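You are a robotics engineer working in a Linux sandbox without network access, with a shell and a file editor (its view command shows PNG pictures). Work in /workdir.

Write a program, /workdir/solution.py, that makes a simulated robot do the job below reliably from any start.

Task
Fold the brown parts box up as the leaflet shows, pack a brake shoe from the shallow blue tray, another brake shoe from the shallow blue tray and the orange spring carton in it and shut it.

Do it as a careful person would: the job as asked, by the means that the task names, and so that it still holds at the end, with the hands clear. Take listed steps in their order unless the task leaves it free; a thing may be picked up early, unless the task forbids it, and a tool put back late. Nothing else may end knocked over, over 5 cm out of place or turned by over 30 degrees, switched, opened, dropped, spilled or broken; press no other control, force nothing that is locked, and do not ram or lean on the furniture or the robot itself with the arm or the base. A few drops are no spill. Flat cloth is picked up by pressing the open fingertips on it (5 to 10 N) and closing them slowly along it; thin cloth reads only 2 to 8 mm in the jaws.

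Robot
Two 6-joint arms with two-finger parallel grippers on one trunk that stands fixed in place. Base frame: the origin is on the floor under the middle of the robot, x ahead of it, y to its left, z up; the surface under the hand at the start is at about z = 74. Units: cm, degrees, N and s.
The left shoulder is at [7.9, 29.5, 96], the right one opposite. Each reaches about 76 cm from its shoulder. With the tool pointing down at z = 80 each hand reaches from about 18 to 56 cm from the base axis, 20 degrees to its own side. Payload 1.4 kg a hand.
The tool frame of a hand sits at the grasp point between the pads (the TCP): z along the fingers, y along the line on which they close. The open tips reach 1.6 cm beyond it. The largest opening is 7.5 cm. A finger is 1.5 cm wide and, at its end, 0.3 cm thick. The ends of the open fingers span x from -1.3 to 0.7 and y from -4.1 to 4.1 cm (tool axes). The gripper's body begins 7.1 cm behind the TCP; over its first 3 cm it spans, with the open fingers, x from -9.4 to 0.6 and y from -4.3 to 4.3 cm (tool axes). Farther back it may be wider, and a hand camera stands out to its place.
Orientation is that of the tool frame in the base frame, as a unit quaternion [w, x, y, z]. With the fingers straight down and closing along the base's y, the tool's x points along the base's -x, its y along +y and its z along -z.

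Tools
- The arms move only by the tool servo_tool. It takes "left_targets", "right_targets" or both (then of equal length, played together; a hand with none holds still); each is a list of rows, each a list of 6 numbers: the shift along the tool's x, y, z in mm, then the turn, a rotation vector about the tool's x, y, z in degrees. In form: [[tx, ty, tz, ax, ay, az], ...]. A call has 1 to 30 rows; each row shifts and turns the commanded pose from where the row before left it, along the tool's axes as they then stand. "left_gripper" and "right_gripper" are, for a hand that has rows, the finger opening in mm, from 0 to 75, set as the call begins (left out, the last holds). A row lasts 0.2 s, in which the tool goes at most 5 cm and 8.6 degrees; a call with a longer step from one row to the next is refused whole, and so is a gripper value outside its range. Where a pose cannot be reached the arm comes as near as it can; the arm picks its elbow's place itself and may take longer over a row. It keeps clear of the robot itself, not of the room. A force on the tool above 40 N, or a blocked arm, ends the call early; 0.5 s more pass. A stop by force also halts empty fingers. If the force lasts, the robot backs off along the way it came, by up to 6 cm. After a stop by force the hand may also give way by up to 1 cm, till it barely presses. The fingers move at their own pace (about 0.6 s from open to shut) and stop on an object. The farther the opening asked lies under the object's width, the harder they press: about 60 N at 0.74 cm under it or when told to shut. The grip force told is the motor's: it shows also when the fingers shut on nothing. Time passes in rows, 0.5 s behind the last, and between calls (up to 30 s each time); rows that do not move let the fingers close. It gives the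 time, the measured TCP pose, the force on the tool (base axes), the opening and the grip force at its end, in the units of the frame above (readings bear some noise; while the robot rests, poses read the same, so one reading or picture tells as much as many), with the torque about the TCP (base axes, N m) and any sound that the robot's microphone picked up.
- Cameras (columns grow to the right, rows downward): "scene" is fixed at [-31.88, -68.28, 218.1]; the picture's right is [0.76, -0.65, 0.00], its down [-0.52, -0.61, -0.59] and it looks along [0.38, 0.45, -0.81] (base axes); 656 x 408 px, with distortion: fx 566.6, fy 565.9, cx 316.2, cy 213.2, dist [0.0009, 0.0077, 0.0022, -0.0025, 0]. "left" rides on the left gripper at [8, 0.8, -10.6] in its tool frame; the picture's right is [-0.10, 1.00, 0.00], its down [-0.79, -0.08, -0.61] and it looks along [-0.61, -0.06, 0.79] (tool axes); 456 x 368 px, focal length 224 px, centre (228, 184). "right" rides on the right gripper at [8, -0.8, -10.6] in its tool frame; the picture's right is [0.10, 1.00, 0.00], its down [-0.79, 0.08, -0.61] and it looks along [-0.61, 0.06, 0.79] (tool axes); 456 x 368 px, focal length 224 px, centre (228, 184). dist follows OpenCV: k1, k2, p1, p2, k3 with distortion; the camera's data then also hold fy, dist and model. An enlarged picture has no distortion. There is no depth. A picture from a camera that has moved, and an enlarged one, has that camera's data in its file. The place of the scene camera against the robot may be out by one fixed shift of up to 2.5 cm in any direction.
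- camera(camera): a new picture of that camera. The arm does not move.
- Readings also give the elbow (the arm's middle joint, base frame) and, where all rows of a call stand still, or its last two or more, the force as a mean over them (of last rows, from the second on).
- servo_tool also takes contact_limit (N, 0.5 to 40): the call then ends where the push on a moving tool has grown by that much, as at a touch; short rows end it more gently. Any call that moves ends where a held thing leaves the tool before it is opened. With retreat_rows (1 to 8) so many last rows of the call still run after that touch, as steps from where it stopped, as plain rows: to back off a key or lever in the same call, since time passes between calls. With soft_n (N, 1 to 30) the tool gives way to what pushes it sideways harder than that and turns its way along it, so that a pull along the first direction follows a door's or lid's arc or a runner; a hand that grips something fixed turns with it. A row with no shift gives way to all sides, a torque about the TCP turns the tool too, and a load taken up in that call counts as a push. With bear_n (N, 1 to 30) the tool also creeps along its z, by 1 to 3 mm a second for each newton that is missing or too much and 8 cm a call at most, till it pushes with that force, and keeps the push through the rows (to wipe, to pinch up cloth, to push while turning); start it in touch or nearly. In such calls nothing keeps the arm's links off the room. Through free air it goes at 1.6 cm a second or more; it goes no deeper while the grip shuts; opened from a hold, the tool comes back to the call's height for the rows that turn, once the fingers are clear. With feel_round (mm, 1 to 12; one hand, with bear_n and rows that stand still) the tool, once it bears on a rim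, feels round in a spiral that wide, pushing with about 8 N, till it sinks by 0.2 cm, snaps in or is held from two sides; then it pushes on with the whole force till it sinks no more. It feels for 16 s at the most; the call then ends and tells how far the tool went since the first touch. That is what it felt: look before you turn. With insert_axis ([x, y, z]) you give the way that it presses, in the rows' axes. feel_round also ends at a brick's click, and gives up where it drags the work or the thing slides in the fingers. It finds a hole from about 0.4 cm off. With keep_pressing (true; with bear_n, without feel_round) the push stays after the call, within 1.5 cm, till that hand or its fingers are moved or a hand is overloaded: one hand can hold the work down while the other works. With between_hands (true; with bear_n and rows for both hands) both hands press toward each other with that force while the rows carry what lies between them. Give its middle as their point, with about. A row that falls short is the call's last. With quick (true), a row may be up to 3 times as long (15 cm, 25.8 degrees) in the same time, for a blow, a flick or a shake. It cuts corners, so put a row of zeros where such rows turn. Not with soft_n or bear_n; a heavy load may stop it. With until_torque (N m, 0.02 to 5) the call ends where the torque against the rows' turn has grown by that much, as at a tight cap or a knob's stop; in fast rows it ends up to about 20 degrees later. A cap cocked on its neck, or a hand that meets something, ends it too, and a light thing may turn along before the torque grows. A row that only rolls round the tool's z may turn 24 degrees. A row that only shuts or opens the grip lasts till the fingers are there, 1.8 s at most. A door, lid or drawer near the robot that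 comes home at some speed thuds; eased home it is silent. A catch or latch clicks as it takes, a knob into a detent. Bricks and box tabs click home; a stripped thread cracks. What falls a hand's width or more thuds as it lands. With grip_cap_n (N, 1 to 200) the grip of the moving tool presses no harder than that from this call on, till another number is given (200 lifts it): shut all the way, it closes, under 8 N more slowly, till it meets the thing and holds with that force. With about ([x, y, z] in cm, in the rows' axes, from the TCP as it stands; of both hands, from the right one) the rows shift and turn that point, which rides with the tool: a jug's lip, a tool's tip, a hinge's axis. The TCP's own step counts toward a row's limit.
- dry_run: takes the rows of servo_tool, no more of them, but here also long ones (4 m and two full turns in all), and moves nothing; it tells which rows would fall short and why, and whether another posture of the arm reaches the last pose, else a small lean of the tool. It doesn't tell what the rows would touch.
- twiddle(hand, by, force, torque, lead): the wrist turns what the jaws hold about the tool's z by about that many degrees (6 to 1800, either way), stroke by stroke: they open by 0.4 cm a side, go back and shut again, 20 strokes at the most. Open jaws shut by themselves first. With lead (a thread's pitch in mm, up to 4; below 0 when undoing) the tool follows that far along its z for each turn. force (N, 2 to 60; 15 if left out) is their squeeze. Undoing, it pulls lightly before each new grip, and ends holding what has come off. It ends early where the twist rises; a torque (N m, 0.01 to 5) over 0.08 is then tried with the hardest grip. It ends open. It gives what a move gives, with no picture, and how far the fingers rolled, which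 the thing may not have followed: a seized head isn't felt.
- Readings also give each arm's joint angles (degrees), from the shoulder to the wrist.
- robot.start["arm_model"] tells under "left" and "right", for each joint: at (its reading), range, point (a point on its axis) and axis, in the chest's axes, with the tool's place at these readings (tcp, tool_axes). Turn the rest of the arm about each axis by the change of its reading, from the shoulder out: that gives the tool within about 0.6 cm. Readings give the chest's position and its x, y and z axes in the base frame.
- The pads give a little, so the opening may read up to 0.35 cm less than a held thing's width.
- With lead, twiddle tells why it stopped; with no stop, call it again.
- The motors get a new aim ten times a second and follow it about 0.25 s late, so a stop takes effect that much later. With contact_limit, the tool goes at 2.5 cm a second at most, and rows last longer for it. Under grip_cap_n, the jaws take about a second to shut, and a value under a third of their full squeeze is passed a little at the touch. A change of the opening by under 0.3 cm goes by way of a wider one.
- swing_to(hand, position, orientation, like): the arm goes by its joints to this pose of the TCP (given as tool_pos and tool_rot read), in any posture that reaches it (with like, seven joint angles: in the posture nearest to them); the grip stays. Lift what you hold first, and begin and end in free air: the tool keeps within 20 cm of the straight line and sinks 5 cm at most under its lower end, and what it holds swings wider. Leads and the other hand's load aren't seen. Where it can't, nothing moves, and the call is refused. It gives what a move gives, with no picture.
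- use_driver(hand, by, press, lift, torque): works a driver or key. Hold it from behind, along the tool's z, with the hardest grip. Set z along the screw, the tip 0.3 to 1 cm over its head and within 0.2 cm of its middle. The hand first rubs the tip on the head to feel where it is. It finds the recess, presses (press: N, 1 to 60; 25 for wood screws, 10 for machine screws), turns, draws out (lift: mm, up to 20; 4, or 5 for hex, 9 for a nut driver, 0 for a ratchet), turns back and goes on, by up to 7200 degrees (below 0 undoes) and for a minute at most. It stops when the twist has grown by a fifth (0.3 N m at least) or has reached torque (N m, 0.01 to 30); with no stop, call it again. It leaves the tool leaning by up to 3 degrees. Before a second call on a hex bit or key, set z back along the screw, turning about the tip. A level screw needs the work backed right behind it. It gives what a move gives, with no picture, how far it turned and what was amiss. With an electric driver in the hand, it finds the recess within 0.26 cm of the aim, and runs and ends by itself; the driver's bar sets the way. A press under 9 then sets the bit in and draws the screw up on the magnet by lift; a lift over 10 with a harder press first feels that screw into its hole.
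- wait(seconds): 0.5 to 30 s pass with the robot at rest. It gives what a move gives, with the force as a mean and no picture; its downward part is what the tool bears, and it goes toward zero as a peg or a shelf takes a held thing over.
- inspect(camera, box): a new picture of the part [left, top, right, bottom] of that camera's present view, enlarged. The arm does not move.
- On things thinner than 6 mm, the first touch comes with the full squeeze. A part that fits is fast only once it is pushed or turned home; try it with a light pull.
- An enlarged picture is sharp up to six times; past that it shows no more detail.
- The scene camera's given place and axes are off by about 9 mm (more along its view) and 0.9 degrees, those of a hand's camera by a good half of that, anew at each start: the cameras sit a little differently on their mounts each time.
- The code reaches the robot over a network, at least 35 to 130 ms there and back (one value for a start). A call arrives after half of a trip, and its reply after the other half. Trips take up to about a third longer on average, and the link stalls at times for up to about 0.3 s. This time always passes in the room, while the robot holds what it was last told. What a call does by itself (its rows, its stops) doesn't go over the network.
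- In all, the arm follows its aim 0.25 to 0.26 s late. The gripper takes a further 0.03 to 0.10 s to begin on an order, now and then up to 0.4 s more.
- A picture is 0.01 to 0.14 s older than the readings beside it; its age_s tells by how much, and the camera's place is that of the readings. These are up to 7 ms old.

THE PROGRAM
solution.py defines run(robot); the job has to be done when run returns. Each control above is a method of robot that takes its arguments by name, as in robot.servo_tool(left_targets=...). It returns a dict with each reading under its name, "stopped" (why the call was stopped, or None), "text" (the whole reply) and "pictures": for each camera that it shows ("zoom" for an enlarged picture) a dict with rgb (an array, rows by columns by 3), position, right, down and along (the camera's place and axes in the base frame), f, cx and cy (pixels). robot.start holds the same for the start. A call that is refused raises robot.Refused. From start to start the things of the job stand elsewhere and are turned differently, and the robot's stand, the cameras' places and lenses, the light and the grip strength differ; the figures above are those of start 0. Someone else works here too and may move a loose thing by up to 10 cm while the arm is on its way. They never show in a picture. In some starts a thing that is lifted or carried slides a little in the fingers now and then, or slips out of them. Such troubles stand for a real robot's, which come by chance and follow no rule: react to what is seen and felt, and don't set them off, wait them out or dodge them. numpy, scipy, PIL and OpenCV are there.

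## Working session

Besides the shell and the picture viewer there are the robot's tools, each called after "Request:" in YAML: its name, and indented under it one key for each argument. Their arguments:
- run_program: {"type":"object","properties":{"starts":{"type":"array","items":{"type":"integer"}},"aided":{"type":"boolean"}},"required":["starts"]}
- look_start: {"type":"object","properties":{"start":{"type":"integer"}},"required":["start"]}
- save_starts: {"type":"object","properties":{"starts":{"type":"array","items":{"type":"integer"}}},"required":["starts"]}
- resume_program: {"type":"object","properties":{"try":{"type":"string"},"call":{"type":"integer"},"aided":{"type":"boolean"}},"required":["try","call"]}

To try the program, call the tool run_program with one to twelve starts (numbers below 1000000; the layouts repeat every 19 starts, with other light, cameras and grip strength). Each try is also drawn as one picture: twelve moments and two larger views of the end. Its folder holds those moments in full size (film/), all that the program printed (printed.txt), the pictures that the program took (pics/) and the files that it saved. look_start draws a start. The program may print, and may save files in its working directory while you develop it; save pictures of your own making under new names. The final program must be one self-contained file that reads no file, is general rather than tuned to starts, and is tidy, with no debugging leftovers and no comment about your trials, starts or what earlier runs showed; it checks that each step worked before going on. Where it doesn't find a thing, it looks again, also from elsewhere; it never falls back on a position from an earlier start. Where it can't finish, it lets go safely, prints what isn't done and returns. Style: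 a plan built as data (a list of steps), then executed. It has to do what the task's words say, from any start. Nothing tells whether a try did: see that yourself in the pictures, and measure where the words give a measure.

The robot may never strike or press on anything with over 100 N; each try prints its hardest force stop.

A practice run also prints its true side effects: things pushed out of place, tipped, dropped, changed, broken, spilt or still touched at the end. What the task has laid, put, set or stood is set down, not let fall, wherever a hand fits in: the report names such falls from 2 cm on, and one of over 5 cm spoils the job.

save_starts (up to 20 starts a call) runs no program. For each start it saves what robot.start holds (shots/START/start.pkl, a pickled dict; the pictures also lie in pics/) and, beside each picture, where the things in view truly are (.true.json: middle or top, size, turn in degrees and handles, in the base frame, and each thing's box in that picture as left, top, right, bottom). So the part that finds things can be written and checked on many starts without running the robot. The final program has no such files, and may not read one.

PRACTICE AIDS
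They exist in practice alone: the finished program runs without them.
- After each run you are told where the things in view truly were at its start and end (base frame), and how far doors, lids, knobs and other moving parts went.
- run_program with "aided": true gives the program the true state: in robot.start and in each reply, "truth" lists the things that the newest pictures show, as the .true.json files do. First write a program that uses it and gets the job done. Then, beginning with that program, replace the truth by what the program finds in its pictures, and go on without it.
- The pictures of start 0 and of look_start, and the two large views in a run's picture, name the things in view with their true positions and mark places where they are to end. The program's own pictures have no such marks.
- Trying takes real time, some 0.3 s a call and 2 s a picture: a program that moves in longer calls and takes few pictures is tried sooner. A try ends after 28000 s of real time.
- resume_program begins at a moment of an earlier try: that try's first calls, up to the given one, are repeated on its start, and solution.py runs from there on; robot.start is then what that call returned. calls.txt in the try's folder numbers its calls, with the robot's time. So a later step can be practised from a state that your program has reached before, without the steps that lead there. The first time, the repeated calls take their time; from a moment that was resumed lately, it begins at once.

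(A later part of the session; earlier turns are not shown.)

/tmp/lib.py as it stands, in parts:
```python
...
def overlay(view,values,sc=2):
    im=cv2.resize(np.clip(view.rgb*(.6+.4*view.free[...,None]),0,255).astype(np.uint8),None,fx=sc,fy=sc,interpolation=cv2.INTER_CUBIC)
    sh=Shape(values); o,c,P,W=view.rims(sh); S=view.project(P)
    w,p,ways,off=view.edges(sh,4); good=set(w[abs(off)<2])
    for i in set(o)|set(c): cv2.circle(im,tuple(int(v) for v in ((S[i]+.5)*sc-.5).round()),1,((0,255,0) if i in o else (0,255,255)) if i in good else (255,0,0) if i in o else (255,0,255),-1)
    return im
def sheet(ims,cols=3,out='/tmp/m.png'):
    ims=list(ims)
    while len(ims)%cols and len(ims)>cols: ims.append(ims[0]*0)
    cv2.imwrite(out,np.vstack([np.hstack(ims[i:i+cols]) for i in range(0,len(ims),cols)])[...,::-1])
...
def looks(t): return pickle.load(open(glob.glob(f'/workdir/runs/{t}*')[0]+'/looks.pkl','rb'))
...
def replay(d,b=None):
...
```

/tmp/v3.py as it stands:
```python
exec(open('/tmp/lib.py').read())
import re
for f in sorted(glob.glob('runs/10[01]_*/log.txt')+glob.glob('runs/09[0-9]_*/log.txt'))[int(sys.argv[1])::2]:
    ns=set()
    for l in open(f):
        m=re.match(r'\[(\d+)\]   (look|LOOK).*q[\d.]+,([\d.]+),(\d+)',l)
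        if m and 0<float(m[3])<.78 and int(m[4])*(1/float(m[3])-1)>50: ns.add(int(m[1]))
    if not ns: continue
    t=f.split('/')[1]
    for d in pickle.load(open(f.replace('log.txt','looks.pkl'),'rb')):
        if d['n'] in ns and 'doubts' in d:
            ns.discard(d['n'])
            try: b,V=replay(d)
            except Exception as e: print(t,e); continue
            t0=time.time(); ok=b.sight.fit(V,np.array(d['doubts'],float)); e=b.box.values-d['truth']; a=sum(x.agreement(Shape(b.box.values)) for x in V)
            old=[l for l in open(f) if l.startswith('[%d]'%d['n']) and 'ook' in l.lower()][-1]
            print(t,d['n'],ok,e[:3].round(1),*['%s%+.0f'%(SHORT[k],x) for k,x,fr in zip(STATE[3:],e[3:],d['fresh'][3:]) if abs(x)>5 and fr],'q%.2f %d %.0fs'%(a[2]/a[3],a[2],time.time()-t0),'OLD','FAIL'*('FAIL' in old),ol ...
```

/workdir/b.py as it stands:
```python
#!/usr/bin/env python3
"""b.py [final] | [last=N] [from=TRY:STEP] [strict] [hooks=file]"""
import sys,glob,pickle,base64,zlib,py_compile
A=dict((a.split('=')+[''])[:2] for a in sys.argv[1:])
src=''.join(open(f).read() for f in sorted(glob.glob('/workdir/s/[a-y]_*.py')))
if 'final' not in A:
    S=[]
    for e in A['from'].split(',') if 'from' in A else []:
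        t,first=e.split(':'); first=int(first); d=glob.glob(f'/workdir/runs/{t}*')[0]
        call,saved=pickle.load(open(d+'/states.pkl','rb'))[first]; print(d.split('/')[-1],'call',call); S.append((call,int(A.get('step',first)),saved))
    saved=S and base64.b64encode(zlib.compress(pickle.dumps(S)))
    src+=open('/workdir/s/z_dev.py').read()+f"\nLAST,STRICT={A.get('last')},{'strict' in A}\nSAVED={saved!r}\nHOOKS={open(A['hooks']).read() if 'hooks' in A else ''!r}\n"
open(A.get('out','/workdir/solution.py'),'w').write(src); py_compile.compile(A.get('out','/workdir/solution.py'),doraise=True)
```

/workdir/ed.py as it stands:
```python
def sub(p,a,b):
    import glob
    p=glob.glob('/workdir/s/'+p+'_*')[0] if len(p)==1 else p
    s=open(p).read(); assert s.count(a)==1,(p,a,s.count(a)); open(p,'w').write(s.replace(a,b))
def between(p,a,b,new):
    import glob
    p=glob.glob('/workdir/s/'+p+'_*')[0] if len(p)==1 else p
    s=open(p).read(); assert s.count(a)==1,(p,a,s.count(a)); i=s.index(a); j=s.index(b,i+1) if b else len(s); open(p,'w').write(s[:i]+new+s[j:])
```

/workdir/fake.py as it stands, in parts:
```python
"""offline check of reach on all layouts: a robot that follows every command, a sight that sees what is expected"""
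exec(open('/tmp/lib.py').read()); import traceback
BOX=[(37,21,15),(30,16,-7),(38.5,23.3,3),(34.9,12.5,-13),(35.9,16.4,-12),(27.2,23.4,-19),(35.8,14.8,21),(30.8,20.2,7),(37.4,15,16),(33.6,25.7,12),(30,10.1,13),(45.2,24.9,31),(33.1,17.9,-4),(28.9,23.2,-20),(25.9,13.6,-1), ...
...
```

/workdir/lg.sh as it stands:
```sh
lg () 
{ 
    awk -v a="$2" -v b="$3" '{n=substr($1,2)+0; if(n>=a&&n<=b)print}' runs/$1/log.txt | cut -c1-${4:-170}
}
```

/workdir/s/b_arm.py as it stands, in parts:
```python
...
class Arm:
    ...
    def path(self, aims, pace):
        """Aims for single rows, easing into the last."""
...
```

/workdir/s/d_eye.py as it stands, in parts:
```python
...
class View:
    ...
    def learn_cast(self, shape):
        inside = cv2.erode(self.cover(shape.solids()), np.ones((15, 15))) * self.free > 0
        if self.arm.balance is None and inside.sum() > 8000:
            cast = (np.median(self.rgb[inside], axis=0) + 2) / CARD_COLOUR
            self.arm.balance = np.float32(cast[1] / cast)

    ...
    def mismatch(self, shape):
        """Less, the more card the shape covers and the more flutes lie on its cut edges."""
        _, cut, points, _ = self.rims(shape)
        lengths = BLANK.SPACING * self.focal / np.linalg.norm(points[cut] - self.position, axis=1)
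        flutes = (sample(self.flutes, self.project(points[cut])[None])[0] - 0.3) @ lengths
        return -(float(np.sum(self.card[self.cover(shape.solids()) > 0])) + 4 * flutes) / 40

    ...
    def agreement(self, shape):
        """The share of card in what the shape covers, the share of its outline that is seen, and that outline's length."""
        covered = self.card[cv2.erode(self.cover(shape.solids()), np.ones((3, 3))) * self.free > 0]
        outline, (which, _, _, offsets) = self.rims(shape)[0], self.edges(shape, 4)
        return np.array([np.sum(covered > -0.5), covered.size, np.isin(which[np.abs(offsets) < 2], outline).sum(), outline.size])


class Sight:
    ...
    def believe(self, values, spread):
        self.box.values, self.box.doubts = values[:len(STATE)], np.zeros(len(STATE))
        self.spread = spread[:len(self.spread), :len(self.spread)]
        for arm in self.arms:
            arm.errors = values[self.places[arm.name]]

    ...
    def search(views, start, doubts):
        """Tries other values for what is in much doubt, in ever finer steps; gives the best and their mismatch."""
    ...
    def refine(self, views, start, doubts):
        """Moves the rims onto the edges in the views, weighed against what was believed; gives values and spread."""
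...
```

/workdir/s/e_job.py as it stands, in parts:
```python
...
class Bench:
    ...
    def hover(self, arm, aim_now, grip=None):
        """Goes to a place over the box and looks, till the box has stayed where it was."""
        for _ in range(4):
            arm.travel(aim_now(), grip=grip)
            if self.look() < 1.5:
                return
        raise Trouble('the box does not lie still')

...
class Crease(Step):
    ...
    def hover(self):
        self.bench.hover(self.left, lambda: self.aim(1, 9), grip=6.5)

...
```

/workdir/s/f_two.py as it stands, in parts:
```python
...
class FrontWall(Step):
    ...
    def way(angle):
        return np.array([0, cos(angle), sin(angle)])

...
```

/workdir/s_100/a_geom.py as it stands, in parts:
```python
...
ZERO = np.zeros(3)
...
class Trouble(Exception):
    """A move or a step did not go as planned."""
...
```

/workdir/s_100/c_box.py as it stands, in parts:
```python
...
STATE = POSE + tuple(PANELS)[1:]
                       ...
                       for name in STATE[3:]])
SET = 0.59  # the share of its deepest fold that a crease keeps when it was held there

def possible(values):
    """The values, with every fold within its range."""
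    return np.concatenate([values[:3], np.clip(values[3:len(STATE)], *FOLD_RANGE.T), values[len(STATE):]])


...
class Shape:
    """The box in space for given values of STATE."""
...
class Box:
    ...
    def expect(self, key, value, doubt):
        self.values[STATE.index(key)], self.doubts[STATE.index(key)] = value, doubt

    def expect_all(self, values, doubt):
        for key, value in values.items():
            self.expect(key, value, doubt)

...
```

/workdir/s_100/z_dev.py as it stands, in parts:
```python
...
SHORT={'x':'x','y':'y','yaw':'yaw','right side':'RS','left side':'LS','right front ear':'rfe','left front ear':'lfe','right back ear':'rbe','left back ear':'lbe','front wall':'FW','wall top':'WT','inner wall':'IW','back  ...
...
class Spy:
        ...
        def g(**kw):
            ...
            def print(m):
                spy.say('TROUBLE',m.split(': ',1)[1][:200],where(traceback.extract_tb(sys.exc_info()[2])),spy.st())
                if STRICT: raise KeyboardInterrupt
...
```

```bash
cd /workdir && sed -i "s/ and 'ook' in l.lower()\]/ and '   look' in l.lower()]/" /tmp/v3.py; (python3 /tmp/v3.py 0 & python3 /tmp/v3.py 1; wait) 2>&1 | cut -c1-220
```

```text
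092_start49 154 False [ 18.4 -23.1   2.9] q0.00 1 2s OLD FAIL e[ 18.4 -23.1   2.9] q0.34,0.09,13
091_start38 341 False [-1.  -1.6 -0.3] rfe-9 FW+28 IW-14 q0.52 188 2s OLD FAIL e[-1.  -1.6 -0.3] rfe=78(-9) lfe=75(-4) FW=54(+28) WT=29(-4) IW=12(-14) q0.99,0.58,203
093_start57 627 True [-1.1 -0.4 -0.6] flap+6 q0.73 329 2s OLD  e[-1.  -0.4 -0.4] rw=97(+7) flap=57(+6) q0.97,0.73,357
093_start57 663 True [-1.  -0.5 -0.7] q0.78 369 0s OLD  e[-1.  -0.5 -0.6] rw=97(+7) flap=56(+4) q0.97,0.77,383
093_start57 699 True [-1.  -0.5 -0.5] q0.79 369 0s OLD  e[-1.  -0.5 -0.5] rw=96(+6) flap=56(+4) q0.97,0.77,367
091_start38 352 False [-0.9 -1.3 -0.2] rfe-10 FW+27 IW-16 q0.52 191 2s OLD FAIL e[-0.9 -1.3 -0.2] rfe=77(-10) lfe=74(-5) rbe=83(-3) lbe=81(-4) FW=54(+27) WT=30(-3) IW=10(-16) q0.98,0.59,208
093_start66 361 False [-1.1 -0.1 -0.1] lfe+18 FW+88 WT+58 IW+95 q0.17 11 0s OLD FAIL e[-1.1 -0.1 -0.1] LS=84(+5) lfe=103(+18) FW=90(+88) WT=58(+58) IW=122(+95) q0.90,0.71,48
093_start66 423 False [-1.4 -0.  -0. ] RS+10 rfe-29 WT+49 IW+47 q0.03 2 0s OLD FAIL e[-1.4 -0.  -0. ] RS=91(+10) rfe=78(-29) rbe=82(-4) lbe=83(-3) WT=58(+49) IW=122(+47) q1.00,0.36,29
091_start47 315 False [-1.  -0.1 -0.4] q0.67 255 2s OLD FAIL e[-1.  -0.1 -0.4] q0.10,0.43,139
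093_start66 782 True [-1.2 -0.1 -0.5] q0.76 348 2s OLD  e[-1.2 -0.1 -0.5] LID=2 rw=94(+4) flap=55(+3) q0.97,0.77,352
091_start47 326 False [-1.2 -0.1 -0.5] q0.75 289 2s OLD FAIL e[-1.2 -0.1 -0.5] q0.11,0.41,130
091_start47 337 False [-1.3 -0.  -0.4] q0.76 281 2s OLD FAIL e[-1.3 -0.  -0.4] q0.10,0.50,154
100_start102 130 True [ 0.2 -0.1 -0. ] q0.76 266 3s OLD  e[ 0.2 -0.1 -0. ] RS=31 LS=89 lfe=-16 lbe=-16 q1.00,0.76,264
100_start102 469 True [ 0.2 -0.5 -0.7] q0.78 304 1s OLD  e[ 0.3 -0.2 -0.3] IW=96(+4) BW=23(-15) LID=22(+21) flap=52 q0.99,0.69,323
091_start47 348 False [-1.3 -0.  -0.4] q0.76 280 2s OLD FAIL e[-1.3 -0.  -0.4] q0.11,0.32,96
100_start102 481 True [ 0.3 -0.5 -0.6] BW-7 LID+9 q0.76 337 3s OLD  e[ 0.3 -0.5 -0.6] IW=96(+4) BW=32(-7) LID=11(+9) q1.00,0.76,338
094_start87 90 True [ 0.6  0.1 -0.3] q0.62 197 2s OLD  e[ 0.6  0.1 -0.3] LS=45(-5) q1.00,0.62,198
094_start87 621 False [ 0.1  0.4 -3.7] BW+39 LID+43 flap+33 q0.23 128 4s OLD  e[ 0.6  0.3 -0.5] BW=52(+3) LID=48(-2) flap=86(+33) q0.98,0.80,322
101_start112 305 True [-0.5  0.2  0.2] rfe-13 lfe-16 FW-18 IW+26 q0.82 412 5s OLD  e[-0.6 -0.9  0.1] rfe=76(-11) lfe=56(-20) rbe=87 FW=33(-17) IW=126(+87) q1.00,0.67,361
101_start112 320 True [-0.6  0.3  0.3] rfe-9 lfe-15 FW-11 IW+87 q0.76 331 2s OLD  e[-0.6  0.3  0.3] rfe=78(-9) lfe=61(-15) FW=39(-11) IW=126(+87) q1.00,0.76,331
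094_start87 649 False [0.7 9.6 8.4] BW+40 LID+44 flap+32 q0.10 61 3s OLD  e[ 0.5  0.2 -0.1] BW=51(+2) LID=58(+9) lw=91(+4) flap=86(+32) q0.94,0.73,222
097_start94 593 False [ 0.7 -0.8 -1.1] BW+39 LID+40 flap+79 q0.05 28 3s OLD  e[ 0.7 -0.2 -0.4] rbe=83(-5) lbe=80(-7) BW=51 LID=77(+24) rw=53(-36) flap=86(+79) q0.96,0.66,300
101_start112 341 True [-0.4 -0.6  0.3] rfe-8 lfe-20 FW-17 IW+85 q0.69 366 5s OLD  e[-0.3 -2.2  0.6] rfe=79(-7) lfe=62(-15) FW=36(-14) IW=126(+85) q0.99,0.63,318
097_start94 622 False [ 0.3 -0.5 -1.1] lbe-7 BW+38 LID+39 rw-36 flap+88 q0.21 119 3s OLD  e[ 0.7 -0.3 -0.3] rbe=81(-7) lbe=80(-7) BW=51 LID=77(+22) rw=51(-38) flap=86(+88) q0.96,0.68,310
101_start112 359 True [-0.7  0.3  0.5] rfe-7 lfe-12 FW-11 IW+85 q0.76 342 2s OLD  e[-0.7  0.3  0.5] rfe=79(-7) lfe=66(-12) FW=39(-11) IW=126(+85) q1.00,0.76,342
097_start94 664 True [ 0.8 -0.  -0.3] rbe-7 lbe-6 BW+24 LID+39 rw-40 flap+89 q0.60 333 3s OLD  e[ 0.8 -0.2 -0.2] rbe=81(-7) lbe=80(-7) BW=52(+2) LID=59(+5) rw=64(-25) flap=86(+88) q0.96,0.86,336
101_start112 380 True [-0.4 -0.7  0.3] rfe-7 lfe-16 FW-16 IW+82 q0.66 350 5s OLD  e[-0.2 -0.3  0.6] LS=73(-6) rfe=83(-4) lfe=51(-26) rbe=91(+5) lbe=91(+5) FW=32(-17) WT=41(+40) IW=83(+39) q1.0
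097_start94 697 True [ 1.  -0.2 -0.6] rbe-7 lbe-6 BW+22 LID+40 rw-29 flap+89 q0.60 331 3s OLD  e[ 0.9 -0.4 -0.5] rbe=81(-7) lbe=81(-6) BW=52(+2) LID=54 rw=70(-19) flap=86(+90) q0.96,0.92,359
100_start104 321 False [-1.1 -0.  -0.4] lfe-10 q0.39 24 0s OLD FAIL e[-1.1 -0.  -0.4] LS=84(-4) lfe=80(-10) q0.87,0.35,41
101_start112 395 True [-0.6  0.3  0.6] rfe-7 lfe-18 FW-11 IW+81 q0.75 328 2s OLD  e[-0.6  0.3  0.6] rfe=79(-7) lfe=59(-18) FW=38(-11) IW=126(+81) q1.00,0.75,328
100_start96 504 True [ 0.5 -0.1 -0.6] BW-14 LID+18 q0.84 373 1s OLD  e[ 0.5 -0.1 -0.6] IW=96(+4) BW=23(-14) LID=20(+19) q0.99,0.84,373
```

```bash
cd /workdir && cat > /tmp/e4.py <<'EOF'
import sys; sys.path.insert(0,'/workdir')
from ed import *
between('d','    def fit(self, views, doubts):',None,'''    def guesses(self, doubts):
        """Values to start a search from, with their doubts: what is believed, then ever bolder guesses."""
        values, chance = self.box.values, np.random.default_rng(0)
        moved = np.append(np.maximum(doubts[:3], (6, 6, 15)), doubts[3:])
        yield values, doubts
        yield values, moved
        yield values, np.maximum(moved, np.append(ZERO, 1 + 9 * (np.abs(values[3:]) > 8)) * self.box.loose)
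        for _ in range(5 if doubts[3:].max() > 8 else 0):
            yield possible(values + np.append(ZERO, chance.normal(0, 0.7 * doubts[3:] * (doubts[3:] > 8)))), moved

    def fit(self, views, doubts):
        """Takes up what the views show, if the box's model can be made to agree with them."""
        least, best = 0.6, None
        for count, (start, breadth) in enumerate(self.guesses(doubts)):
            values, spread = self.refine(views, self.search(views, start, breadth)[0], breadth)
            card, covered, found, outline = sum(view.agreement(Shape(values)) for view in views)
            if card > 0.9 * covered and found > max(least * outline, 25):
                least, best = found / outline + 0.05, (values, spread)
            if outline - found < max(0.14 * outline, 50) and (best or count > 1):
                break
        if best:
            self.believe(*best)
            for view in views:
                view.learn_cast(Shape(self.box.values))
        return bool(best)
''')
between('e','        for doubts in (drift * np.array','    def hover(self, arm','''        doubts = np.maximum(self.box.doubts, drift * np.array([0.6, 0.6, 2, *(0.3 + 1.2 * folded)]))
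        if not self.sight.fit(views, doubts * self.box.loose):
            raise Trouble('the box does not look as it should')
        return np.linalg.norm((self.box.values[:3] - before) / (1, 1, 4))

''')
EOF
python3 /tmp/e4.py; sed -i 's/0<float(m\[3\])<.78 and int(m\[4\])\*(1\/float(m\[3\])-1)>50/0<float(m[3])<.86 and (m[2]=="LOOK" or int(m[4])*(1\/float(m[3])-1)>50)/' /tmp/v3.py;  (python3 /tmp/v3.py 0 & python3 /tmp/v3.py 1; wait) 2>&1 | sort | cut -c1-220 > /tmp/o.txt; wc -l /tmp/o.txt; python3 - <<'EOF'
import re
for l in open('/tmp/o.txt'):
    m=re.search(r' q([\d.]+) \d+ .*q[\d.]+,([\d.]+)',l)
    if not m or abs(float(m[1])-float(m[2]))>.035 or ('True' in l)==('FAIL' in l): print(l.rstrip())
EOF
```

```text
98 /tmp/o.txt
091_start38 338 True [-1.  -0.4 -0.7] rfe-23 lfe-20 IW+15 q0.96 410 2s OLD  e[-1.  -1.6 -0.3] rfe=78(-9) lfe=75(-4) FW=54(+28) IW=12(-14) q0.99,0.84,348
091_start38 341 False [-1.  -1.6 -0.3] rfe-9 FW+28 IW-14 q0.50 181 1s OLD FAIL e[-1.  -1.6 -0.3] rfe=78(-9) lfe=75(-4) FW=54(+28) WT=29(-4) IW=12(-14) q0.99,0.58,203
091_start38 352 False [-0.9 -1.3 -0.2] rfe-10 FW+27 IW-16 q0.52 189 1s OLD FAIL e[-0.9 -1.3 -0.2] rfe=77(-10) lfe=74(-5) rbe=83(-3) lbe=81(-4) FW=54(+27) WT=30(-3) IW=10(-16) q0.98,0.59,208
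091_start47 315 False [-1.  -0.1 -0.4] q0.73 277 1s OLD FAIL e[-1.  -0.1 -0.4] q0.10,0.43,139
091_start47 326 False [-1.2 -0.1 -0.5] q0.74 285 1s OLD FAIL e[-1.2 -0.1 -0.5] q0.11,0.41,130
091_start47 337 False [-1.3 -0.  -0.4] q0.76 281 1s OLD FAIL e[-1.3 -0.  -0.4] q0.10,0.50,154
091_start47 348 False [-1.3 -0.  -0.4] q0.76 280 1s OLD FAIL e[-1.3 -0.  -0.4] q0.11,0.32,96
092_start49 154 False [ 18.4 -23.1   2.9] q0.00 1 1s OLD FAIL e[ 18.4 -23.1   2.9] q0.34,0.09,13
093_start57 618 False [-1.1 -0.1 -0.7] q0.49 41 1s OLD FAIL e[-1.1 -0.1 -0.7] q0.88,0.72,78
093_start57 654 False [-1.  -0.2 -0.6] flap+6 q0.41 46 0s OLD FAIL e[-1.  -0.2 -0.6] flap=57(+6) q0.88,0.75,83
093_start57 690 False [-0.9 -0.3 -0.6] q0.69 78 0s OLD FAIL e[-0.9 -0.3 -0.6] flap=56(+4) q0.88,0.75,95
093_start66 361 False [-1.1 -0.1 -0.1] lfe+18 FW+88 WT+58 IW+95 q0.16 10 0s OLD FAIL e[-1.1 -0.1 -0.1] LS=84(+5) lfe=103(+18) FW=90(+88) WT=58(+58) IW=122(+95) q0.90,0.71,48
093_start66 398 True [-1.3  0.2 -0.3] rfe+7 lfe+19 q0.68 278 6s OLD  e[-1.2  0.1 -0.1] RS=89(-2) LS=79 rfe=77(+5) lfe=103(+31) FW=-22(-23) WT=11(+11) IW=57(+30) q1.00,0.85,340
093_start66 423 True [-0.4  0.3  2. ] RS+8 rfe-36 lfe-11 FW-10 WT+34 IW+51 q0.63 39 1s OLD FAIL e[-1.4 -0.  -0. ] RS=91(+10) rfe=78(-29) rbe=82(-4) lbe=83(-3) WT=58(+49) IW=122(+47) q1.00,0.36,29
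093_start66 454 True [-1.   0.   0.1] q0.95 466 1s OLD  e[-1.3  2.9  0.1] RS=88(+2) LS=81(-4) rfe=94(+6) lfe=110(+26) rbe=82(-4) lbe=83(-3) FW=23(-30) WT=17(+16) IW=5
093_start66 457 True [-1.2  0.5 -0.2] lfe+7 lbe-5 FW-12 IW+6 q0.77 300 1s OLD  e[-1.2  0.5 -0.2] LS=85 rfe=106(+18) lfe=127(+43) rbe=83(-3) lbe=82(-5) FW=40(-12) WT=5(+4) IW=78(+5) q1.00,0.
093_start66 681 True [-1.1 -0.1 -0.4] q0.86 242 1s OLD  e[-1.1 -0.1 -0.3] BW=35 flap=51 q1.00,0.80,238
093_start66 773 False [-1.1  0.2  0.3] q0.63 63 1s OLD FAIL e[-1.1  0.2  0.3] rbe=85(-3) lbe=84(-4) q0.88,0.81,81
093_start66 843 False [-0.9  0.1 -0.5] q0.93 89 1s OLD FAIL e[-0.9  0.1 -0.5] rbe=84(-3) lbe=84(-4) flap=55(+3) q0.88,0.69,83
093_start66 879 False [-0.9  0.1 -0.2] q0.94 89 1s OLD FAIL e[-0.9  0.1 -0.2] rbe=85(-3) lbe=84(-4) q0.88,0.77,92
093_start72 621 True [ 0.8 -0.7 -1.5] WT-8 q0.76 290 3s OLD  e[ 0.8 -0.8 -1.4] WT=84(-8) lw=84(-5) q1.00,0.84,326
093_start72 633 True [ 0.9 -0.7 -1.6] WT-8 q0.75 288 3s OLD  e[ 0.9 -0.8 -1.5] WT=84(-8) lw=84(-5) q1.00,0.85,331
093_start72 710 True [ 0.9 -0.6 -1.6] WT-8 q0.74 289 3s OLD  e[ 0.9 -0.8 -1.5] WT=84(-8) lw=85(-4) q1.00,0.85,335
093_start72 722 True [ 0.8 -0.6 -1.7] WT-8 q0.71 278 3s OLD  e[ 0.8 -0.8 -1.5] WT=84(-8) lw=85(-4) q1.00,0.85,334
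093_start72 734 True [ 0.8 -0.5 -1.6] WT-8 q0.72 282 3s OLD  e[ 0.8 -0.7 -1.4] WT=84(-8) lw=85(-4) q1.00,0.84,333
093_start72 758 True [ 0.8 -0.5 -1.7] WT-8 q0.68 268 3s OLD  e[ 0.8 -0.7 -1.5] WT=84(-8) LID=-3(-3) lw=85(-4) q1.00,0.85,338
093_start72 782 True [ 0.8 -0.6 -1.7] WT-8 q0.64 252 3s OLD  e[ 0.8 -0.8 -1.5] WT=84(-8) LID=-3(-3) lw=84(-5) q1.00,0.83,325
093_start72 823 True [ 0.8 -0.6 -1.6] WT-8 q0.63 247 3s OLD  e[ 0.8 -0.8 -1.4] WT=84(-8) LID=-4(-4) lw=85(-4) q1.00,0.85,336
093_start72 847 True [ 0.8 -0.6 -1.5] WT-8 q0.62 244 3s OLD  e[ 0.8 -0.8 -1.3] WT=84(-8) BW=3(+3) LID=-4(-4) lw=84(-5) q1.00,0.84,330
093_start72 859 True [ 0.9 -0.5 -1.4] WT-8 q0.62 244 3s OLD  e[ 0.9 -0.7 -1.2] WT=84(-8) LID=-4(-4) lw=84(-4) q1.00,0.85,336
093_start75 635 True [ 0.9 -0.3 -0.1] q0.84 349 1s OLD  e[ 1.  -0.2  0.2] IW=96(+4) BW=36 LID=5(+2) lw=96(+6) flap=55(+4) q0.96,0.80,379
094_start87 497 True [ 0.8  0.4 -0.2] BW-20 LID+27 rw-8 q0.85 423 2s OLD  e[0.7 0.4 0.1] WT=84(-4) IW=96(+5) BW=18(-19) LID=27(+26) rw=85(-5) flap=56(+5) q0.99,0.80,398
094_start87 649 True [ 0.5  0.2 -0.1] LID+10 flap+32 q0.80 345 1s OLD  e[ 0.5  0.2 -0.1] BW=51(+2) LID=58(+9) lw=91(+4) flap=86(+32) q0.94,0.73,222
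094_start94 581 True [ 0.8 -0.2 -0. ] flap+5 q0.86 328 1s OLD  e[ 0.8 -0.2 -0.1] WT=84(-4) IW=96(+5) flap=56(+5) q0.97,0.82,314
097_start94 664 True [ 0.7 -0.3 -0.3] rbe-7 lbe-7 LID+20 rw-35 flap+88 q0.70 318 1s OLD  e[ 0.8 -0.2 -0.2] rbe=81(-7) lbe=80(-7) BW=52(+2) LID=59(+5) rw=64(-25) flap=86(+88) q0.96,0.86,336
100_start100 530 True [ 0.1 -0.2 -0.7] IW+5 BW-18 LID+25 q0.64 297 1s OLD  e[ 0.1 -0.2 -0.7] WT=84(-4) IW=96(+5) BW=18(-18) LID=25(+25) flap=49(-3) q0.99,0.80,375
100_start104 321 False [-1.1 -0.  -0.4] lfe-10 q0.41 25 1s OLD FAIL e[-1.1 -0.  -0.4] LS=84(-4) lfe=80(-10) q0.87,0.35,41
101_start112 305 True [-0.6  0.2  0.1] rfe-15 lfe-28 FW-18 IW+87 q0.76 398 6s OLD  e[-0.6 -0.9  0.1] rfe=76(-11) lfe=56(-20) rbe=87 FW=33(-17) IW=126(+87) q1.00,0.67,361
101_start112 341 True [-0.5  0.1  0.4] rfe-9 lfe-19 FW-18 IW+85 q0.34 182 6s OLD  e[-0.3 -2.2  0.6] rfe=79(-7) lfe=62(-15) FW=36(-14) IW=126(+85) q0.99,0.63,318
101_start112 380 True [-0.4  0.1  0.4] rfe-8 lfe-18 FW-8 WT+32 IW+23 q0.35 165 6s OLD  e[-0.2 -0.3  0.6] LS=73(-6) rfe=83(-4) lfe=51(-26) rbe=91(+5) lbe=91(+5) FW=32(-17) WT=41(+40) IW=83(+39) q1.0
```

```bash
cd /workdir && sed -n 200,400p s/f_two.py; . ./lg.sh; lg 100_start100 505 570 200; lg 100_start96 480 540 200
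```

```text
def behind_lid(box, wall, lid, along, tilt, push=0):
    point, inward = on_lid(wall, lid, along)
    return box.aim(point + X, (1.3 * sin(tilt) ** 2, -0.9 * sin(tilt), -cos(tilt)), (-1, 0, -0.4), (0.55, 0, 1.6), inward * push)


def go_over_lid(arm, box):
    """Takes the hand back and up, to beyond the end of the raised lid."""
    beyond = on_lid(box['back wall'], box['lid'], 24)[0] + 5 * Y
    back = max(0, beyond[1] - 3 - box.local(arm.aim.point)[1])
    arm.move(box.aim(beyond, (0.5, -0.3, -1), -X), via=[arm.aim.shifted(box.way((0, back, 1)))], grip=0)


def go_behind_lid(arm, box):
    """Takes the shut hand over the raised lid and down behind it."""
    go_over_lid(arm, box)
    goal = behind_lid(box, box['back wall'], box['lid'] - 8, 15, 64)
    back = max(2, box.way(Y) @ (arm.aim.point - goal.point) - 3)
    arm.move(goal.shifted(box.way((0, back, 2))), goal)


class RaiseLid(Crack):
    """Lifts the lid and back wall by the flap while the right hand holds the box, and breaks in the lid's crease."""

    def done(self):
        return self.finished and self.box['back wall'] > 25

    def act(self):
        if self.box['back wall'] < 12:
            self.lift()
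        else:
            self.hold()
        left, aim = self.left, functools.partial(behind_lid, self.box)
        go_behind_lid(left, self.box)
        left.move(aim(self.box['back wall'], 0, 15, 64), aim(70, 0, 15, 64, 1), aim(90, 0, 15, 64, 1.5), pace=1.5)
        self.box.expect_all({'back wall': 38, 'lid': 3}, 6)
        left.move(aim(90, 14, 15, 57, 2.5), pace=1.2)
        left.move(aim(90, 3, 15, 60), aim(70, 3, 15, 64), aim(40, 3, 15, 66), pace=2)
        go_over_lid(left, self.box)
        self.bench.lift_off(self.right, self.box.way((2, -6, 11)))
        self.finished = True
        self.bench.watch()
        self.bench.look()

    def hold(self):
        self.bench.hold(self.right, (0, 1), (0.3, sin(34), -cos(34)), 10, -X)

    def lift(self):
        def flap(wall, push=0.0):
            tilt = max(0, wall - 38)
            point, inward = on_lid(wall, 0, 17.32, 90 + tilt - wall, self.held_at)
            return self.box.aim(point + inward * CARD / 2 + self.along, self.lean + (0, sin(tilt), -cos(tilt)), -X,
                                force=push * on_lid(wall, 0, 0)[1])

        self.lean = ZERO
        super().act()
        if self.box[self.panel] < 43:
            self.grip()
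            self.release()
            self.hover()
        self.lean = 0.35 * X
        self.grip()
        self.carry(self.place, nearer=8)
        self.box.expect(self.panel, 90, 3)
        self.bench.look(self.right)
        self.box.expect(self.panel, 51, 6)
        self.hold()
        self.box.expect('back wall', 32, 15)
        self.left.move(flap(10, 1.5), flap(20, 1.5), pace=1.2)
        self.left.move(*[flap(wall, 1.2) for wall in range(30, 91, 10)], pace=2)
        self.wait(4)
        self.left.move(*[flap(wall) for wall in range(80, 49, -10)], pace=2)
        self.left.move(grip=3)
        self.left.move(self.left.aim.shifted(UP * 5))


class Shut(Step):
    """The left hand pushes the lid over; the right one steers the flap inside the front wall and presses the lid home."""

    def done(self):
        return self.box['back wall'] > 82 and self.box['back wall'] + self.box['lid'] > 176

    def backstop(self, v, height, push=0.0):
        return self.box.aim((0, v, height), (0, -sin(35), -cos(35)), Y, force=-push * Y)

    def on_flap(self, lid, flap, beyond, force=ZERO):
        return self.box.aim(on_lid(90, lid, 17.32, flap, beyond)[0], (0.3, sin(45), -cos(45)), -X, (0.5, -1.7, 1.6), force)

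    def on_top(self, lid, finger, push=0.0):
        return self.box.aim(on_lid(90, lid, 14.9)[0], (0.3, sin(24), -cos(24)), -X, (0.5, finger, 1.6), -push * UP)

    def act(self):
        lid = self.box['back wall'] + self.box['lid'] - 90
        if lid < 67:
            self.lower()
        else:
            self.left.travel(self.backstop(11.5, 10), height=14)
        self.tuck(np.clip(lid, 67, 76))
        self.press()

    def lower(self):
        aim, wall, lid = functools.partial(behind_lid, self.box), self.box['back wall'], self.box['lid']
        if lid < 25:
            go_behind_lid(self.left, self.box)
            upright = [aim(wall, lid, 14, 62), aim(90, lid, 10, 56, 1.5)]
        else:  # a lid that has been over before is pushed at its foot, so that its wings clear the ears
            go_over_lid(self.left, self.box)
            upright = [aim(wall, lid, 1, 45).shifted(self.box.way(3 * Y)),
                       *[aim(angle, lid, 1, 45, push) for angle, push in ((wall, 0), (70, 2), (90, 3))]]
        self.right.travel(*[self.box.aim((0, v, 3.5), (0.3, sin(55), -cos(55)), -X) for v in (-11, -9.5)], grip=0)
        self.left.move(*upright, pace=1.5)
        self.box.expect_all({'back wall': 49, 'lid': 46, 'lid flap': min(self.box['lid flap'], 60)}, 6)
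        self.left.move(*[aim(90, angle, 9 + angle / 20, 64 - angle / 2, 2.5) for angle in (30, 46, 58, 66) if angle > min(lid, 57)],
                       pace=1)
        self.right.move(*[self.right.aim.shifted(self.box.way((0, -4, rise))) for rise in (1, 11)])

    def tuck(self, lid):
        """Folds the flap past square against the left hand and lowers it; pushes harder if it lands on the wall."""
        left, right, flap = self.left, self.right, self.box['lid flap']
        right.travel(self.on_flap(lid, flap - 30, 3.2), height=0, grip=3.4)
        right.move(self.on_flap(lid, flap, 2.2), self.on_flap(lid + 1, flap + 4, 2.2, (0, 0.6, -1)), pace=1)
        left.move(left.aim.shifted(3 * UP), self.backstop(11.5, 10), self.backstop(11.5, 3), grip=7)
        left.move(self.backstop(9.9, 3), pace=1)
        left.move(self.backstop(9.85, 3, 1.5))
        right.move(self.on_flap(lid + 2, max(flap + 4, 78), 2.2, (0, 1.5, -0.7)), pace=0.6)
        for push in (2.5, 3.5, 4.5, 5.5, 6.2, 6.9, 5, 3):
            left.move(self.backstop(9.85, 3, push - 0.7))
            right.move(self.on_flap(70, 102, 2.2, (0, push, -0.3 - 0.22 * push)), pace=0.6)
            if push > 5:
                right.move(self.on_flap(76, 102, 2.6, (0, push, -2)), self.on_flap(81, 100, 2.7, (0, push, -3)), pace=0.5)
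                _, beyond, above = self.box.local(right.present(right.aim).point) - self.box.local(right.aim.point)
                if beyond > -0.8 and above < 0.9:
                    break
        else:
            raise Trouble('the flap does not go in behind the front wall')
        left.move(self.backstop(9.85, 3, push / 2))
        right.move(right.aim.pushing(-3 * UP), pace=1)
        left.move(self.backstop(10.2, 3))

    def press(self):
        left, right = self.left, self.right
        right.move(self.on_top(81, 1.7, 3), pace=1)
        right.move(self.on_top(81, 2.7, 3), grip=5.4)
        right.move(self.on_top(90, 2.7, 4), pace=0.4)
        right.move(self.on_top(90, 2.7, 10))
        right.move(self.on_top(90, 2.7), self.on_top(80, 2.7), self.on_top(60, 2.7).shifted(4 * X))
        self.box.expect_all({'back wall': 88, 'lid': 93, 'lid flap': 86}, 6)
        left.move(self.backstop(12, 3), self.backstop(16, 16))
        self.bench.watch()
        self.wait(5)
        self.bench.look()
[506]   look [35.3 18.  -2.3] e[-0.1 -0.3 -0.7] rbe=91(+4) WT=84(-4) flap=47 q1.00,0.91,329
[510]    held 0.8
[512]   look [34.2 14.3 -2.7] e[-0.2 -0.4 -0.5] rbe=91(+5) WT=84(-4) IW=96(+6) flap=90 q1.00,0.88,219
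[530]   look [34.5 14.6 -2.9] e[ 0.1 -0.2 -0.7] WT=84(-4) IW=96(+5) BW=18(-18) LID=25(+25) flap=49(-3) q0.99,0.80,375
[542]   look [34.4 14.5 -3.1] e[-0.1 -0.3 -0.9] WT=84(-4) IW=96(+5) BW=34(-4) LID=7(+6) flap=52 q0.99,0.80,361
[542] STEP 16 pack a brake shoe t=1106/1994
[544]   part 0.89 [ 30.5 -13.2  70. ] e[-0.4 -0.2  0. ]
[546]   part 0.79 [ 30.3 -13.2  70. ] e[-0.6 -0.2  0. ]
[551]    opening 2.0
[554]   look [34.5 14.5 -3.1] e[ 0.  -0.3 -0.8] WT=84(-4) IW=96(+5) LID=7(+6) q1.00,0.99,79
[560]    brought 20 [38.7 13.3]
[562]   look [34.6 15.1 -3. ] e[ 0.1  0.3 -0.8] WT=84(-4) IW=96(+5) BW=34(-4) q0.99,0.75,57
[563]   part 0.72 [38.6 12.4 88. ] e[ 0.2 -0.8  4. ]
[563] STEP 17 pack another brake shoe t=1142/2035
[565]   part 0.82 [ 39.3 -16.8  62. ] e[-0.3 -0.3 -1. ]
[567]   part 0.80 [ 39.1 -16.8  64. ] e[-0.5 -0.3  1. ]
[480]   look [35.5 18.9 -1.3] e[ 0.4  0.  -0.4] q1.00,0.90,349
[484]    held 0.74
[486]   look [34.  14.2 -2.8] e[ 0.2 -0.1 -0.3] IW=96(+4) flap=90 q1.00,0.87,224
[504]   LOOK FAILED [34.  14.2 -2.8] e[ 0.2 -0.2 -0.3] IW=96(+4) BW=38 LID=3(+2) flap=51 q0.80,0.53,221
[504]   look [34.3 14.3 -3.1] e[ 0.5 -0.1 -0.6] IW=96(+4) BW=23(-14) LID=20(+19) q0.99,0.84,373
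[516]   look [34.2 14.3 -3. ] e[ 0.4 -0.1 -0.2] IW=96(+4) BW=37 LID=3(+2) q1.00,0.82,360
[516] STEP 16 pack a brake shoe t=1035/1923
[518]   part 0.89 [ 35.3 -16.  252. ] e[ 0.3  0.  -2. ]
[520]   part 0.81 [ 35.5 -16.  254. ] e[0.5 0.  0. ]
[525]    opening 2.08
[528]   look [34.1 14.4 -2.8] e[0.3 0.  0. ] IW=96(+4) q1.00,0.94,81
[534]    brought 8 [29.9 14.2]
[536]   look [34.3 14.6 -3.3] e[ 0.5  0.2 -0.4] rbe=84(-3) IW=96(+4) q1.00,0.80,82
[537]   part 0.75 [ 30.   13.7 266. ] e[ 0.5 -0.1 -1. ]
[537] STEP 17 pack another brake shoe t=1070/1966
[539]   part 0.83 [ 44.5 -18.  256. ] e[ 0.1 -0.2 -5. ]
```

```bash
cd /workdir && cat > /tmp/v1.py <<'EOF'
exec(open('/tmp/lib.py').read())
ims=[]
for t,n in (('100_start100',530),('100_start96',504),('100_start102',469)):
    d=next(d for d in looks(t) if d['n']==n)
    b,V=replay(d); print(d['n'],b.box.values[[0,1,2,12,13]],d['truth'][[0,1,2,12,13]]); g=b.sight.search(V,b.box.values,d['doubts']); print(g[0][[0,1,2,12,13]],g[1]); v0=b.box.values.copy()
    for v in V: ims+=[cv2.resize(overlay(v,v0),None,fx=.33,fy=.33,interpolation=cv2.INTER_AREA),cv2.resize(np.dstack([np.uint8(127+127*v.card)]*3),(301,243))]
    for st in (v0,g[0]):
        v,s=b.sight.refine(V,st,d['doubts']); print(v[[0,1,2,12,13]],sum(x.agreement(Shape(v)) for x in V),sum(x.mismatch(Shape(v)) for x in V))
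sheet(ims,4)
EOF
python3 /tmp/v1.py
```

```text
530 [34.15 14.32 -2.66 38.    3.  ] [34.4  14.8  -2.19 36.7   0.4 ]
[34.65 15.82 -4.16 38.    3.  ] -568.0007939981322
[34.55 14.58 -2.92 18.27 25.32] [24486 24724   375   467] -586.0084859332009
[34.55 14.58 -2.92 18.43 25.11] [24477 24712   375   467] -585.9902193623116
504 [34.   14.21 -2.76 38.    3.  ] [33.8 14.4 -2.5 37.2  0.8]
[34.5  15.21 -5.76 38.    3.  ] -541.4016323882653
[34.29 14.32 -3.07 23.49 19.02] [23356 23501   373   443] -563.2616228834246
[34.18 14.3  -3.05 38.6   8.64] [21477 26834   221   413] -390.31732411754956
469 [34.25 14.22 -2.69 38.    3.  ] [34.3 15.  -2.5 37.8  1.8]
[34.25 15.22 -4.19 38.    3.  ] -582.0334158280092
[34.49 14.5  -3.18 38.52  0.67] [24544 24665   304   388] -589.8280821163389
[34.64 14.8  -2.85 22.74 22.47] [24384 24654   323   465] -584.5830316392382
```

View /tmp/m.png

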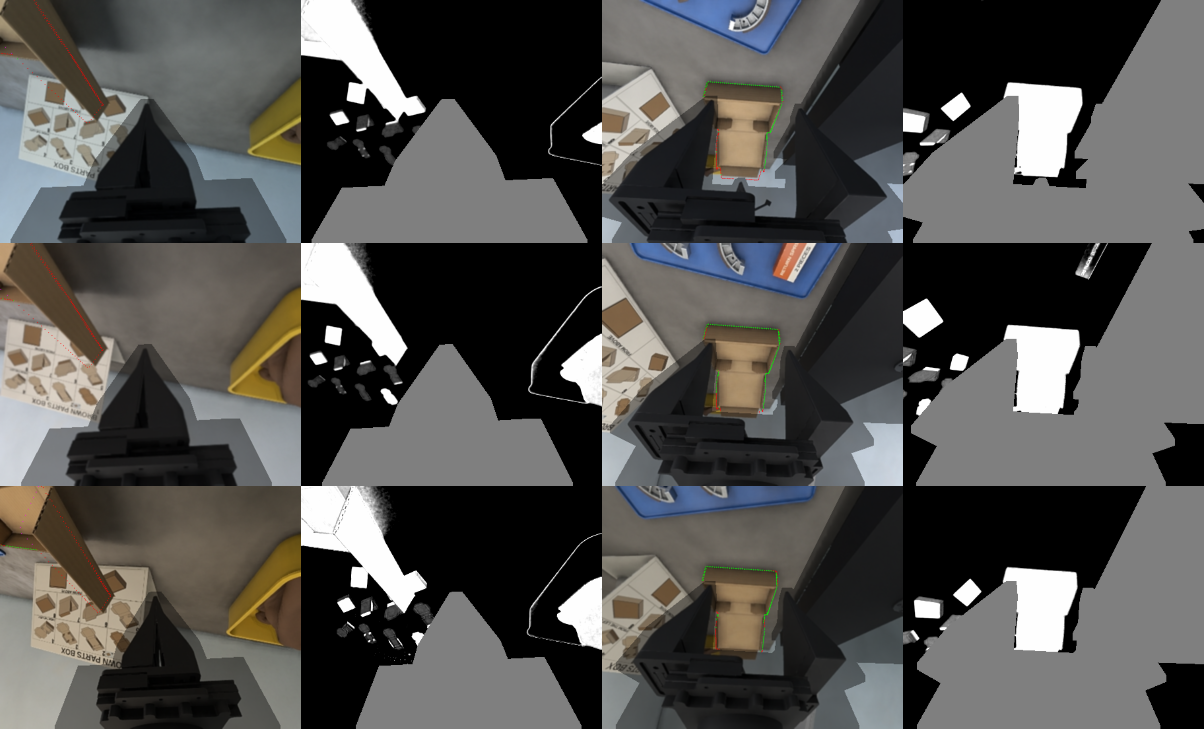

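```bash
cd /workdir && cat > /tmp/e5.py <<'EOF'
import sys; sys.path.insert(0,'/workdir')
from ed import *
sub('f','''        self.box.expect_all({'back wall': 38, 'lid': 3}, 6)
''','''        self.box.expect('back wall', 37.5, 6)
        self.box.expect('lid', 1.5, 0.5)
''')
sub('d','''        values, chance = self.box.values, np.random.default_rng(0)
''','''        values = self.box.values
''')
sub('d','''        for _ in range(5 if doubts[3:].max() > 8 else 0):
            yield possible(values + np.append(ZERO, chance.normal(0, 0.7 * doubts[3:] * (doubts[3:] > 8)))), moved
''','''        for angles in RESTING:
            if doubts[STATE.index(next(iter(angles)))] > 10:
                yield np.array([angles.get(key, value) for key, value in zip(STATE, values)]), moved
''')
sub('c','''SET = 0.59''','''# Angles in which the walls come to rest when they are let go part of the way.
RESTING = ([dict(zip(('front wall', 'wall top', 'inner wall'), angles))
            for angles in ((3, 0, 22), (45, 1, 22), (50, 2, 42), (52, 8, 72), (52, 45, 70), (89, 84, 96))]
           + [dict(zip(('back wall', 'lid', 'lid flap'), angles))
              for angles in ((1, 0, 50), (37, 1, 52), (49, 25, 52), (49, 50, 55), (49, 50, 10), (88, 93, 86))])
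SET = 0.59''')
EOF
python3 /tmp/e5.py; cat > /tmp/v4.py <<'EOF'
exec(open('/tmp/lib.py').read())
C=[('100_start100',530),('100_start96',504),('100_start102',469),('094_start87',497),('091_start38',338),('093_start66',398),('093_start66',454),('101_start112',305),('101_start112',341),('101_start112',380),('101_start112',451),('094_start87',621),('094_start87',649),('097_start94',593),('097_start94',622),('097_start94',664),('097_start94',697)]
for i,(t,n) in list(enumerate(C))[int(sys.argv[1])::2]:
    d=next(d for d in looks(t) if d['n']==n); b,V=replay(d); D=np.array(d['doubts'],float)
    if i<4: b.box.values[12:14]=37.5,1.5; D[13]=.5
    t0=time.time(); ok=b.sight.fit(V,D); e=b.box.values-d['truth']
    print(t,n,ok,e[:3].round(1),*['%s%+.0f'%(SHORT[k],x) for k,x,fr in zip(STATE[3:],e[3:],d['fresh'][3:]) if abs(x)>3 and fr],'%.0fs'%(time.time()-t0),D[[9,12]],d['truth'][[9,10,11,12,13,16]])
EOF
(python3 /tmp/v4.py 0 & python3 /tmp/v4.py 1; wait) 2>&1 | sort
```

```text
091_start38 338 True [-1.  -0.4 -0.7] rfe-23 lfe-20 IW+15 2s [1.5 0.3] [26.4 33.3 26.   0.  -0.   0. ]
093_start66 398 True [-1.3  0.2 -0.3] rfe+9 lfe+19 6s [15.   0.3] [ 1.6  0.1 26.8 -0.2  0.1  0. ]
093_start66 454 True [-1.   0.   0.1] LS-4 rbe-5 lbe-4 1s [15.   0.3] [52.5  1.  73.2  0.  -0.   0. ]
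094_start87 497 True [ 0.7  0.  -0.4] WT-4 IW+5 flap+6 0s [0. 6.] [89.4 87.5 91.7 37.   1.  51. ]
094_start87 621 True [ 0.6  0.3 -0.5] flap+33 1s [0. 6.] [89.4 86.5 92.7 49.1 50.2 52.6]
094_start87 649 True [ 0.5  0.2 -0.1] BW+4 LID+10 lw+4 flap+32 1s [0. 6.] [89.5 85.4 93.8 48.4 48.9 53.6]
097_start94 593 True [ 0.7 -0.2 -0.4] rbe-5 lbe-7 LID+24 rw-36 flap+79 1s [0. 6.] [89.4 86.9 92.3 49.4 52.9  7.4]
097_start94 622 True [ 0.7 -0.3 -0.2] rbe-7 lbe-7 LID+22 rw-38 flap+88 2s [0. 6.] [89.4 85.9 92.3 49.7 54.3 -1.8]
097_start94 664 True [ 0.7 -0.3 -0.3] rbe-7 lbe-7 LID+20 rw-35 flap+88 2s [0. 6.] [89.5 85.  92.3 49.8 54.3 -2.5]
097_start94 697 True [ 0.9 -0.4 -0.5] rbe-7 lbe-7 rw-19 flap+90 2s [0. 6.] [89.5 84.8 92.3 49.8 54.3 -3.5]
100_start100 530 True [ 0.  -0.4 -1. ] WT-4 IW+5 flap+6 1s [0. 6.] [89.4 88.1 91.1 36.7  0.4 51.6]
100_start102 469 True [ 0.2 -0.5 -0.7] IW+4 flap+4 1s [0. 6.] [89.4 86.9 92.2 37.8  1.8 51.4]
100_start96 504 True [ 0.5 -0.2 -0.7] IW+4 flap+4 1s [0. 6.] [89.4 86.9 92.3 37.2  0.8 51.5]
101_start112 305 True [-0.6  0.2  0.2] rfe-13 lfe+14 4s [37.5  0.3] [49.6  1.4 38.6  0.  -0.   0. ]
101_start112 341 True [-0.6  0.2  0.3] rfe-9 lfe-17 3s [37.5  0.3] [50.1  1.5 41.3  0.  -0.   0. ]
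101_start112 380 True [-0.6  0.2  0.1] rfe-8 lfe-13 5s [37.5  0.3] [49.3  1.5 44.3  0.  -0.   0. ]
101_start112 451 True [-0.5  0.3  0.4] LS-6 rfe-6 IW+15 1s [15.   0.3] [51.2  9.2 77.6 -0.   0.   0. ]
```

```bash
cd /workdir && python3 -c "
from ed import *
sub('d','next(iter(angles)))] > 10','next(iter(angles)))] > 5')
"; (python3 /tmp/v4.py 0 & python3 /tmp/v4.py 1; wait) 2>&1 | sort | grep "^09[47]\|^100"; python3 fake.py "[3]"; ./b.py final; wc solution.py; cp -r s s_102
```

```text
094_start87 497 True [ 0.7  0.  -0.4] WT-4 IW+5 flap+6 0s [0. 6.] [89.4 87.5 91.7 37.   1.  51. ]
094_start87 621 True [ 0.6  0.3 -0.5] flap+33 4s [0. 6.] [89.4 86.5 92.7 49.1 50.2 52.6]
094_start87 649 True [ 0.5  0.2 -0.1] BW+4 LID+10 lw+4 flap+32 5s [0. 6.] [89.5 85.4 93.8 48.4 48.9 53.6]
097_start94 593 True [ 0.9 -0.2 -0.6] rbe-4 lbe-5 LID+5 rw-4 flap+79 2s [0. 6.] [89.4 86.9 92.3 49.4 52.9  7.4]
097_start94 622 True [ 0.7 -0.3 -0.4] rbe-6 lbe-7 BW-4 LID+16 rw-32 flap+88 5s [0. 6.] [89.4 85.9 92.3 49.7 54.3 -1.8]
097_start94 664 True [ 0.7 -0.2  0.1] rbe-7 lbe-6 BW+7 rw-36 flap+88 4s [0. 6.] [89.5 85.  92.3 49.8 54.3 -2.5]
097_start94 697 True [ 0.9 -0.4 -0.5] rbe-7 lbe-7 rw-19 flap+90 2s [0. 6.] [89.5 84.8 92.3 49.8 54.3 -3.5]
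100_start100 530 True [ 0.  -0.4 -1. ] WT-4 IW+5 flap+6 4s [0. 6.] [89.4 88.1 91.1 36.7  0.4 51.6]
100_start102 469 True [ 0.2 -0.5 -0.7] IW+4 flap+4 4s [0. 6.] [89.4 86.9 92.2 37.8  1.8 51.4]
100_start96 504 True [ 0.5 -0.2 -0.7] IW+4 flap+4 3s [0. 6.] [89.4 86.9 92.3 37.2  0.8 51.5]
3 467 10 91 91 8 92 92 
 1819 10763 91072 solution.py
```

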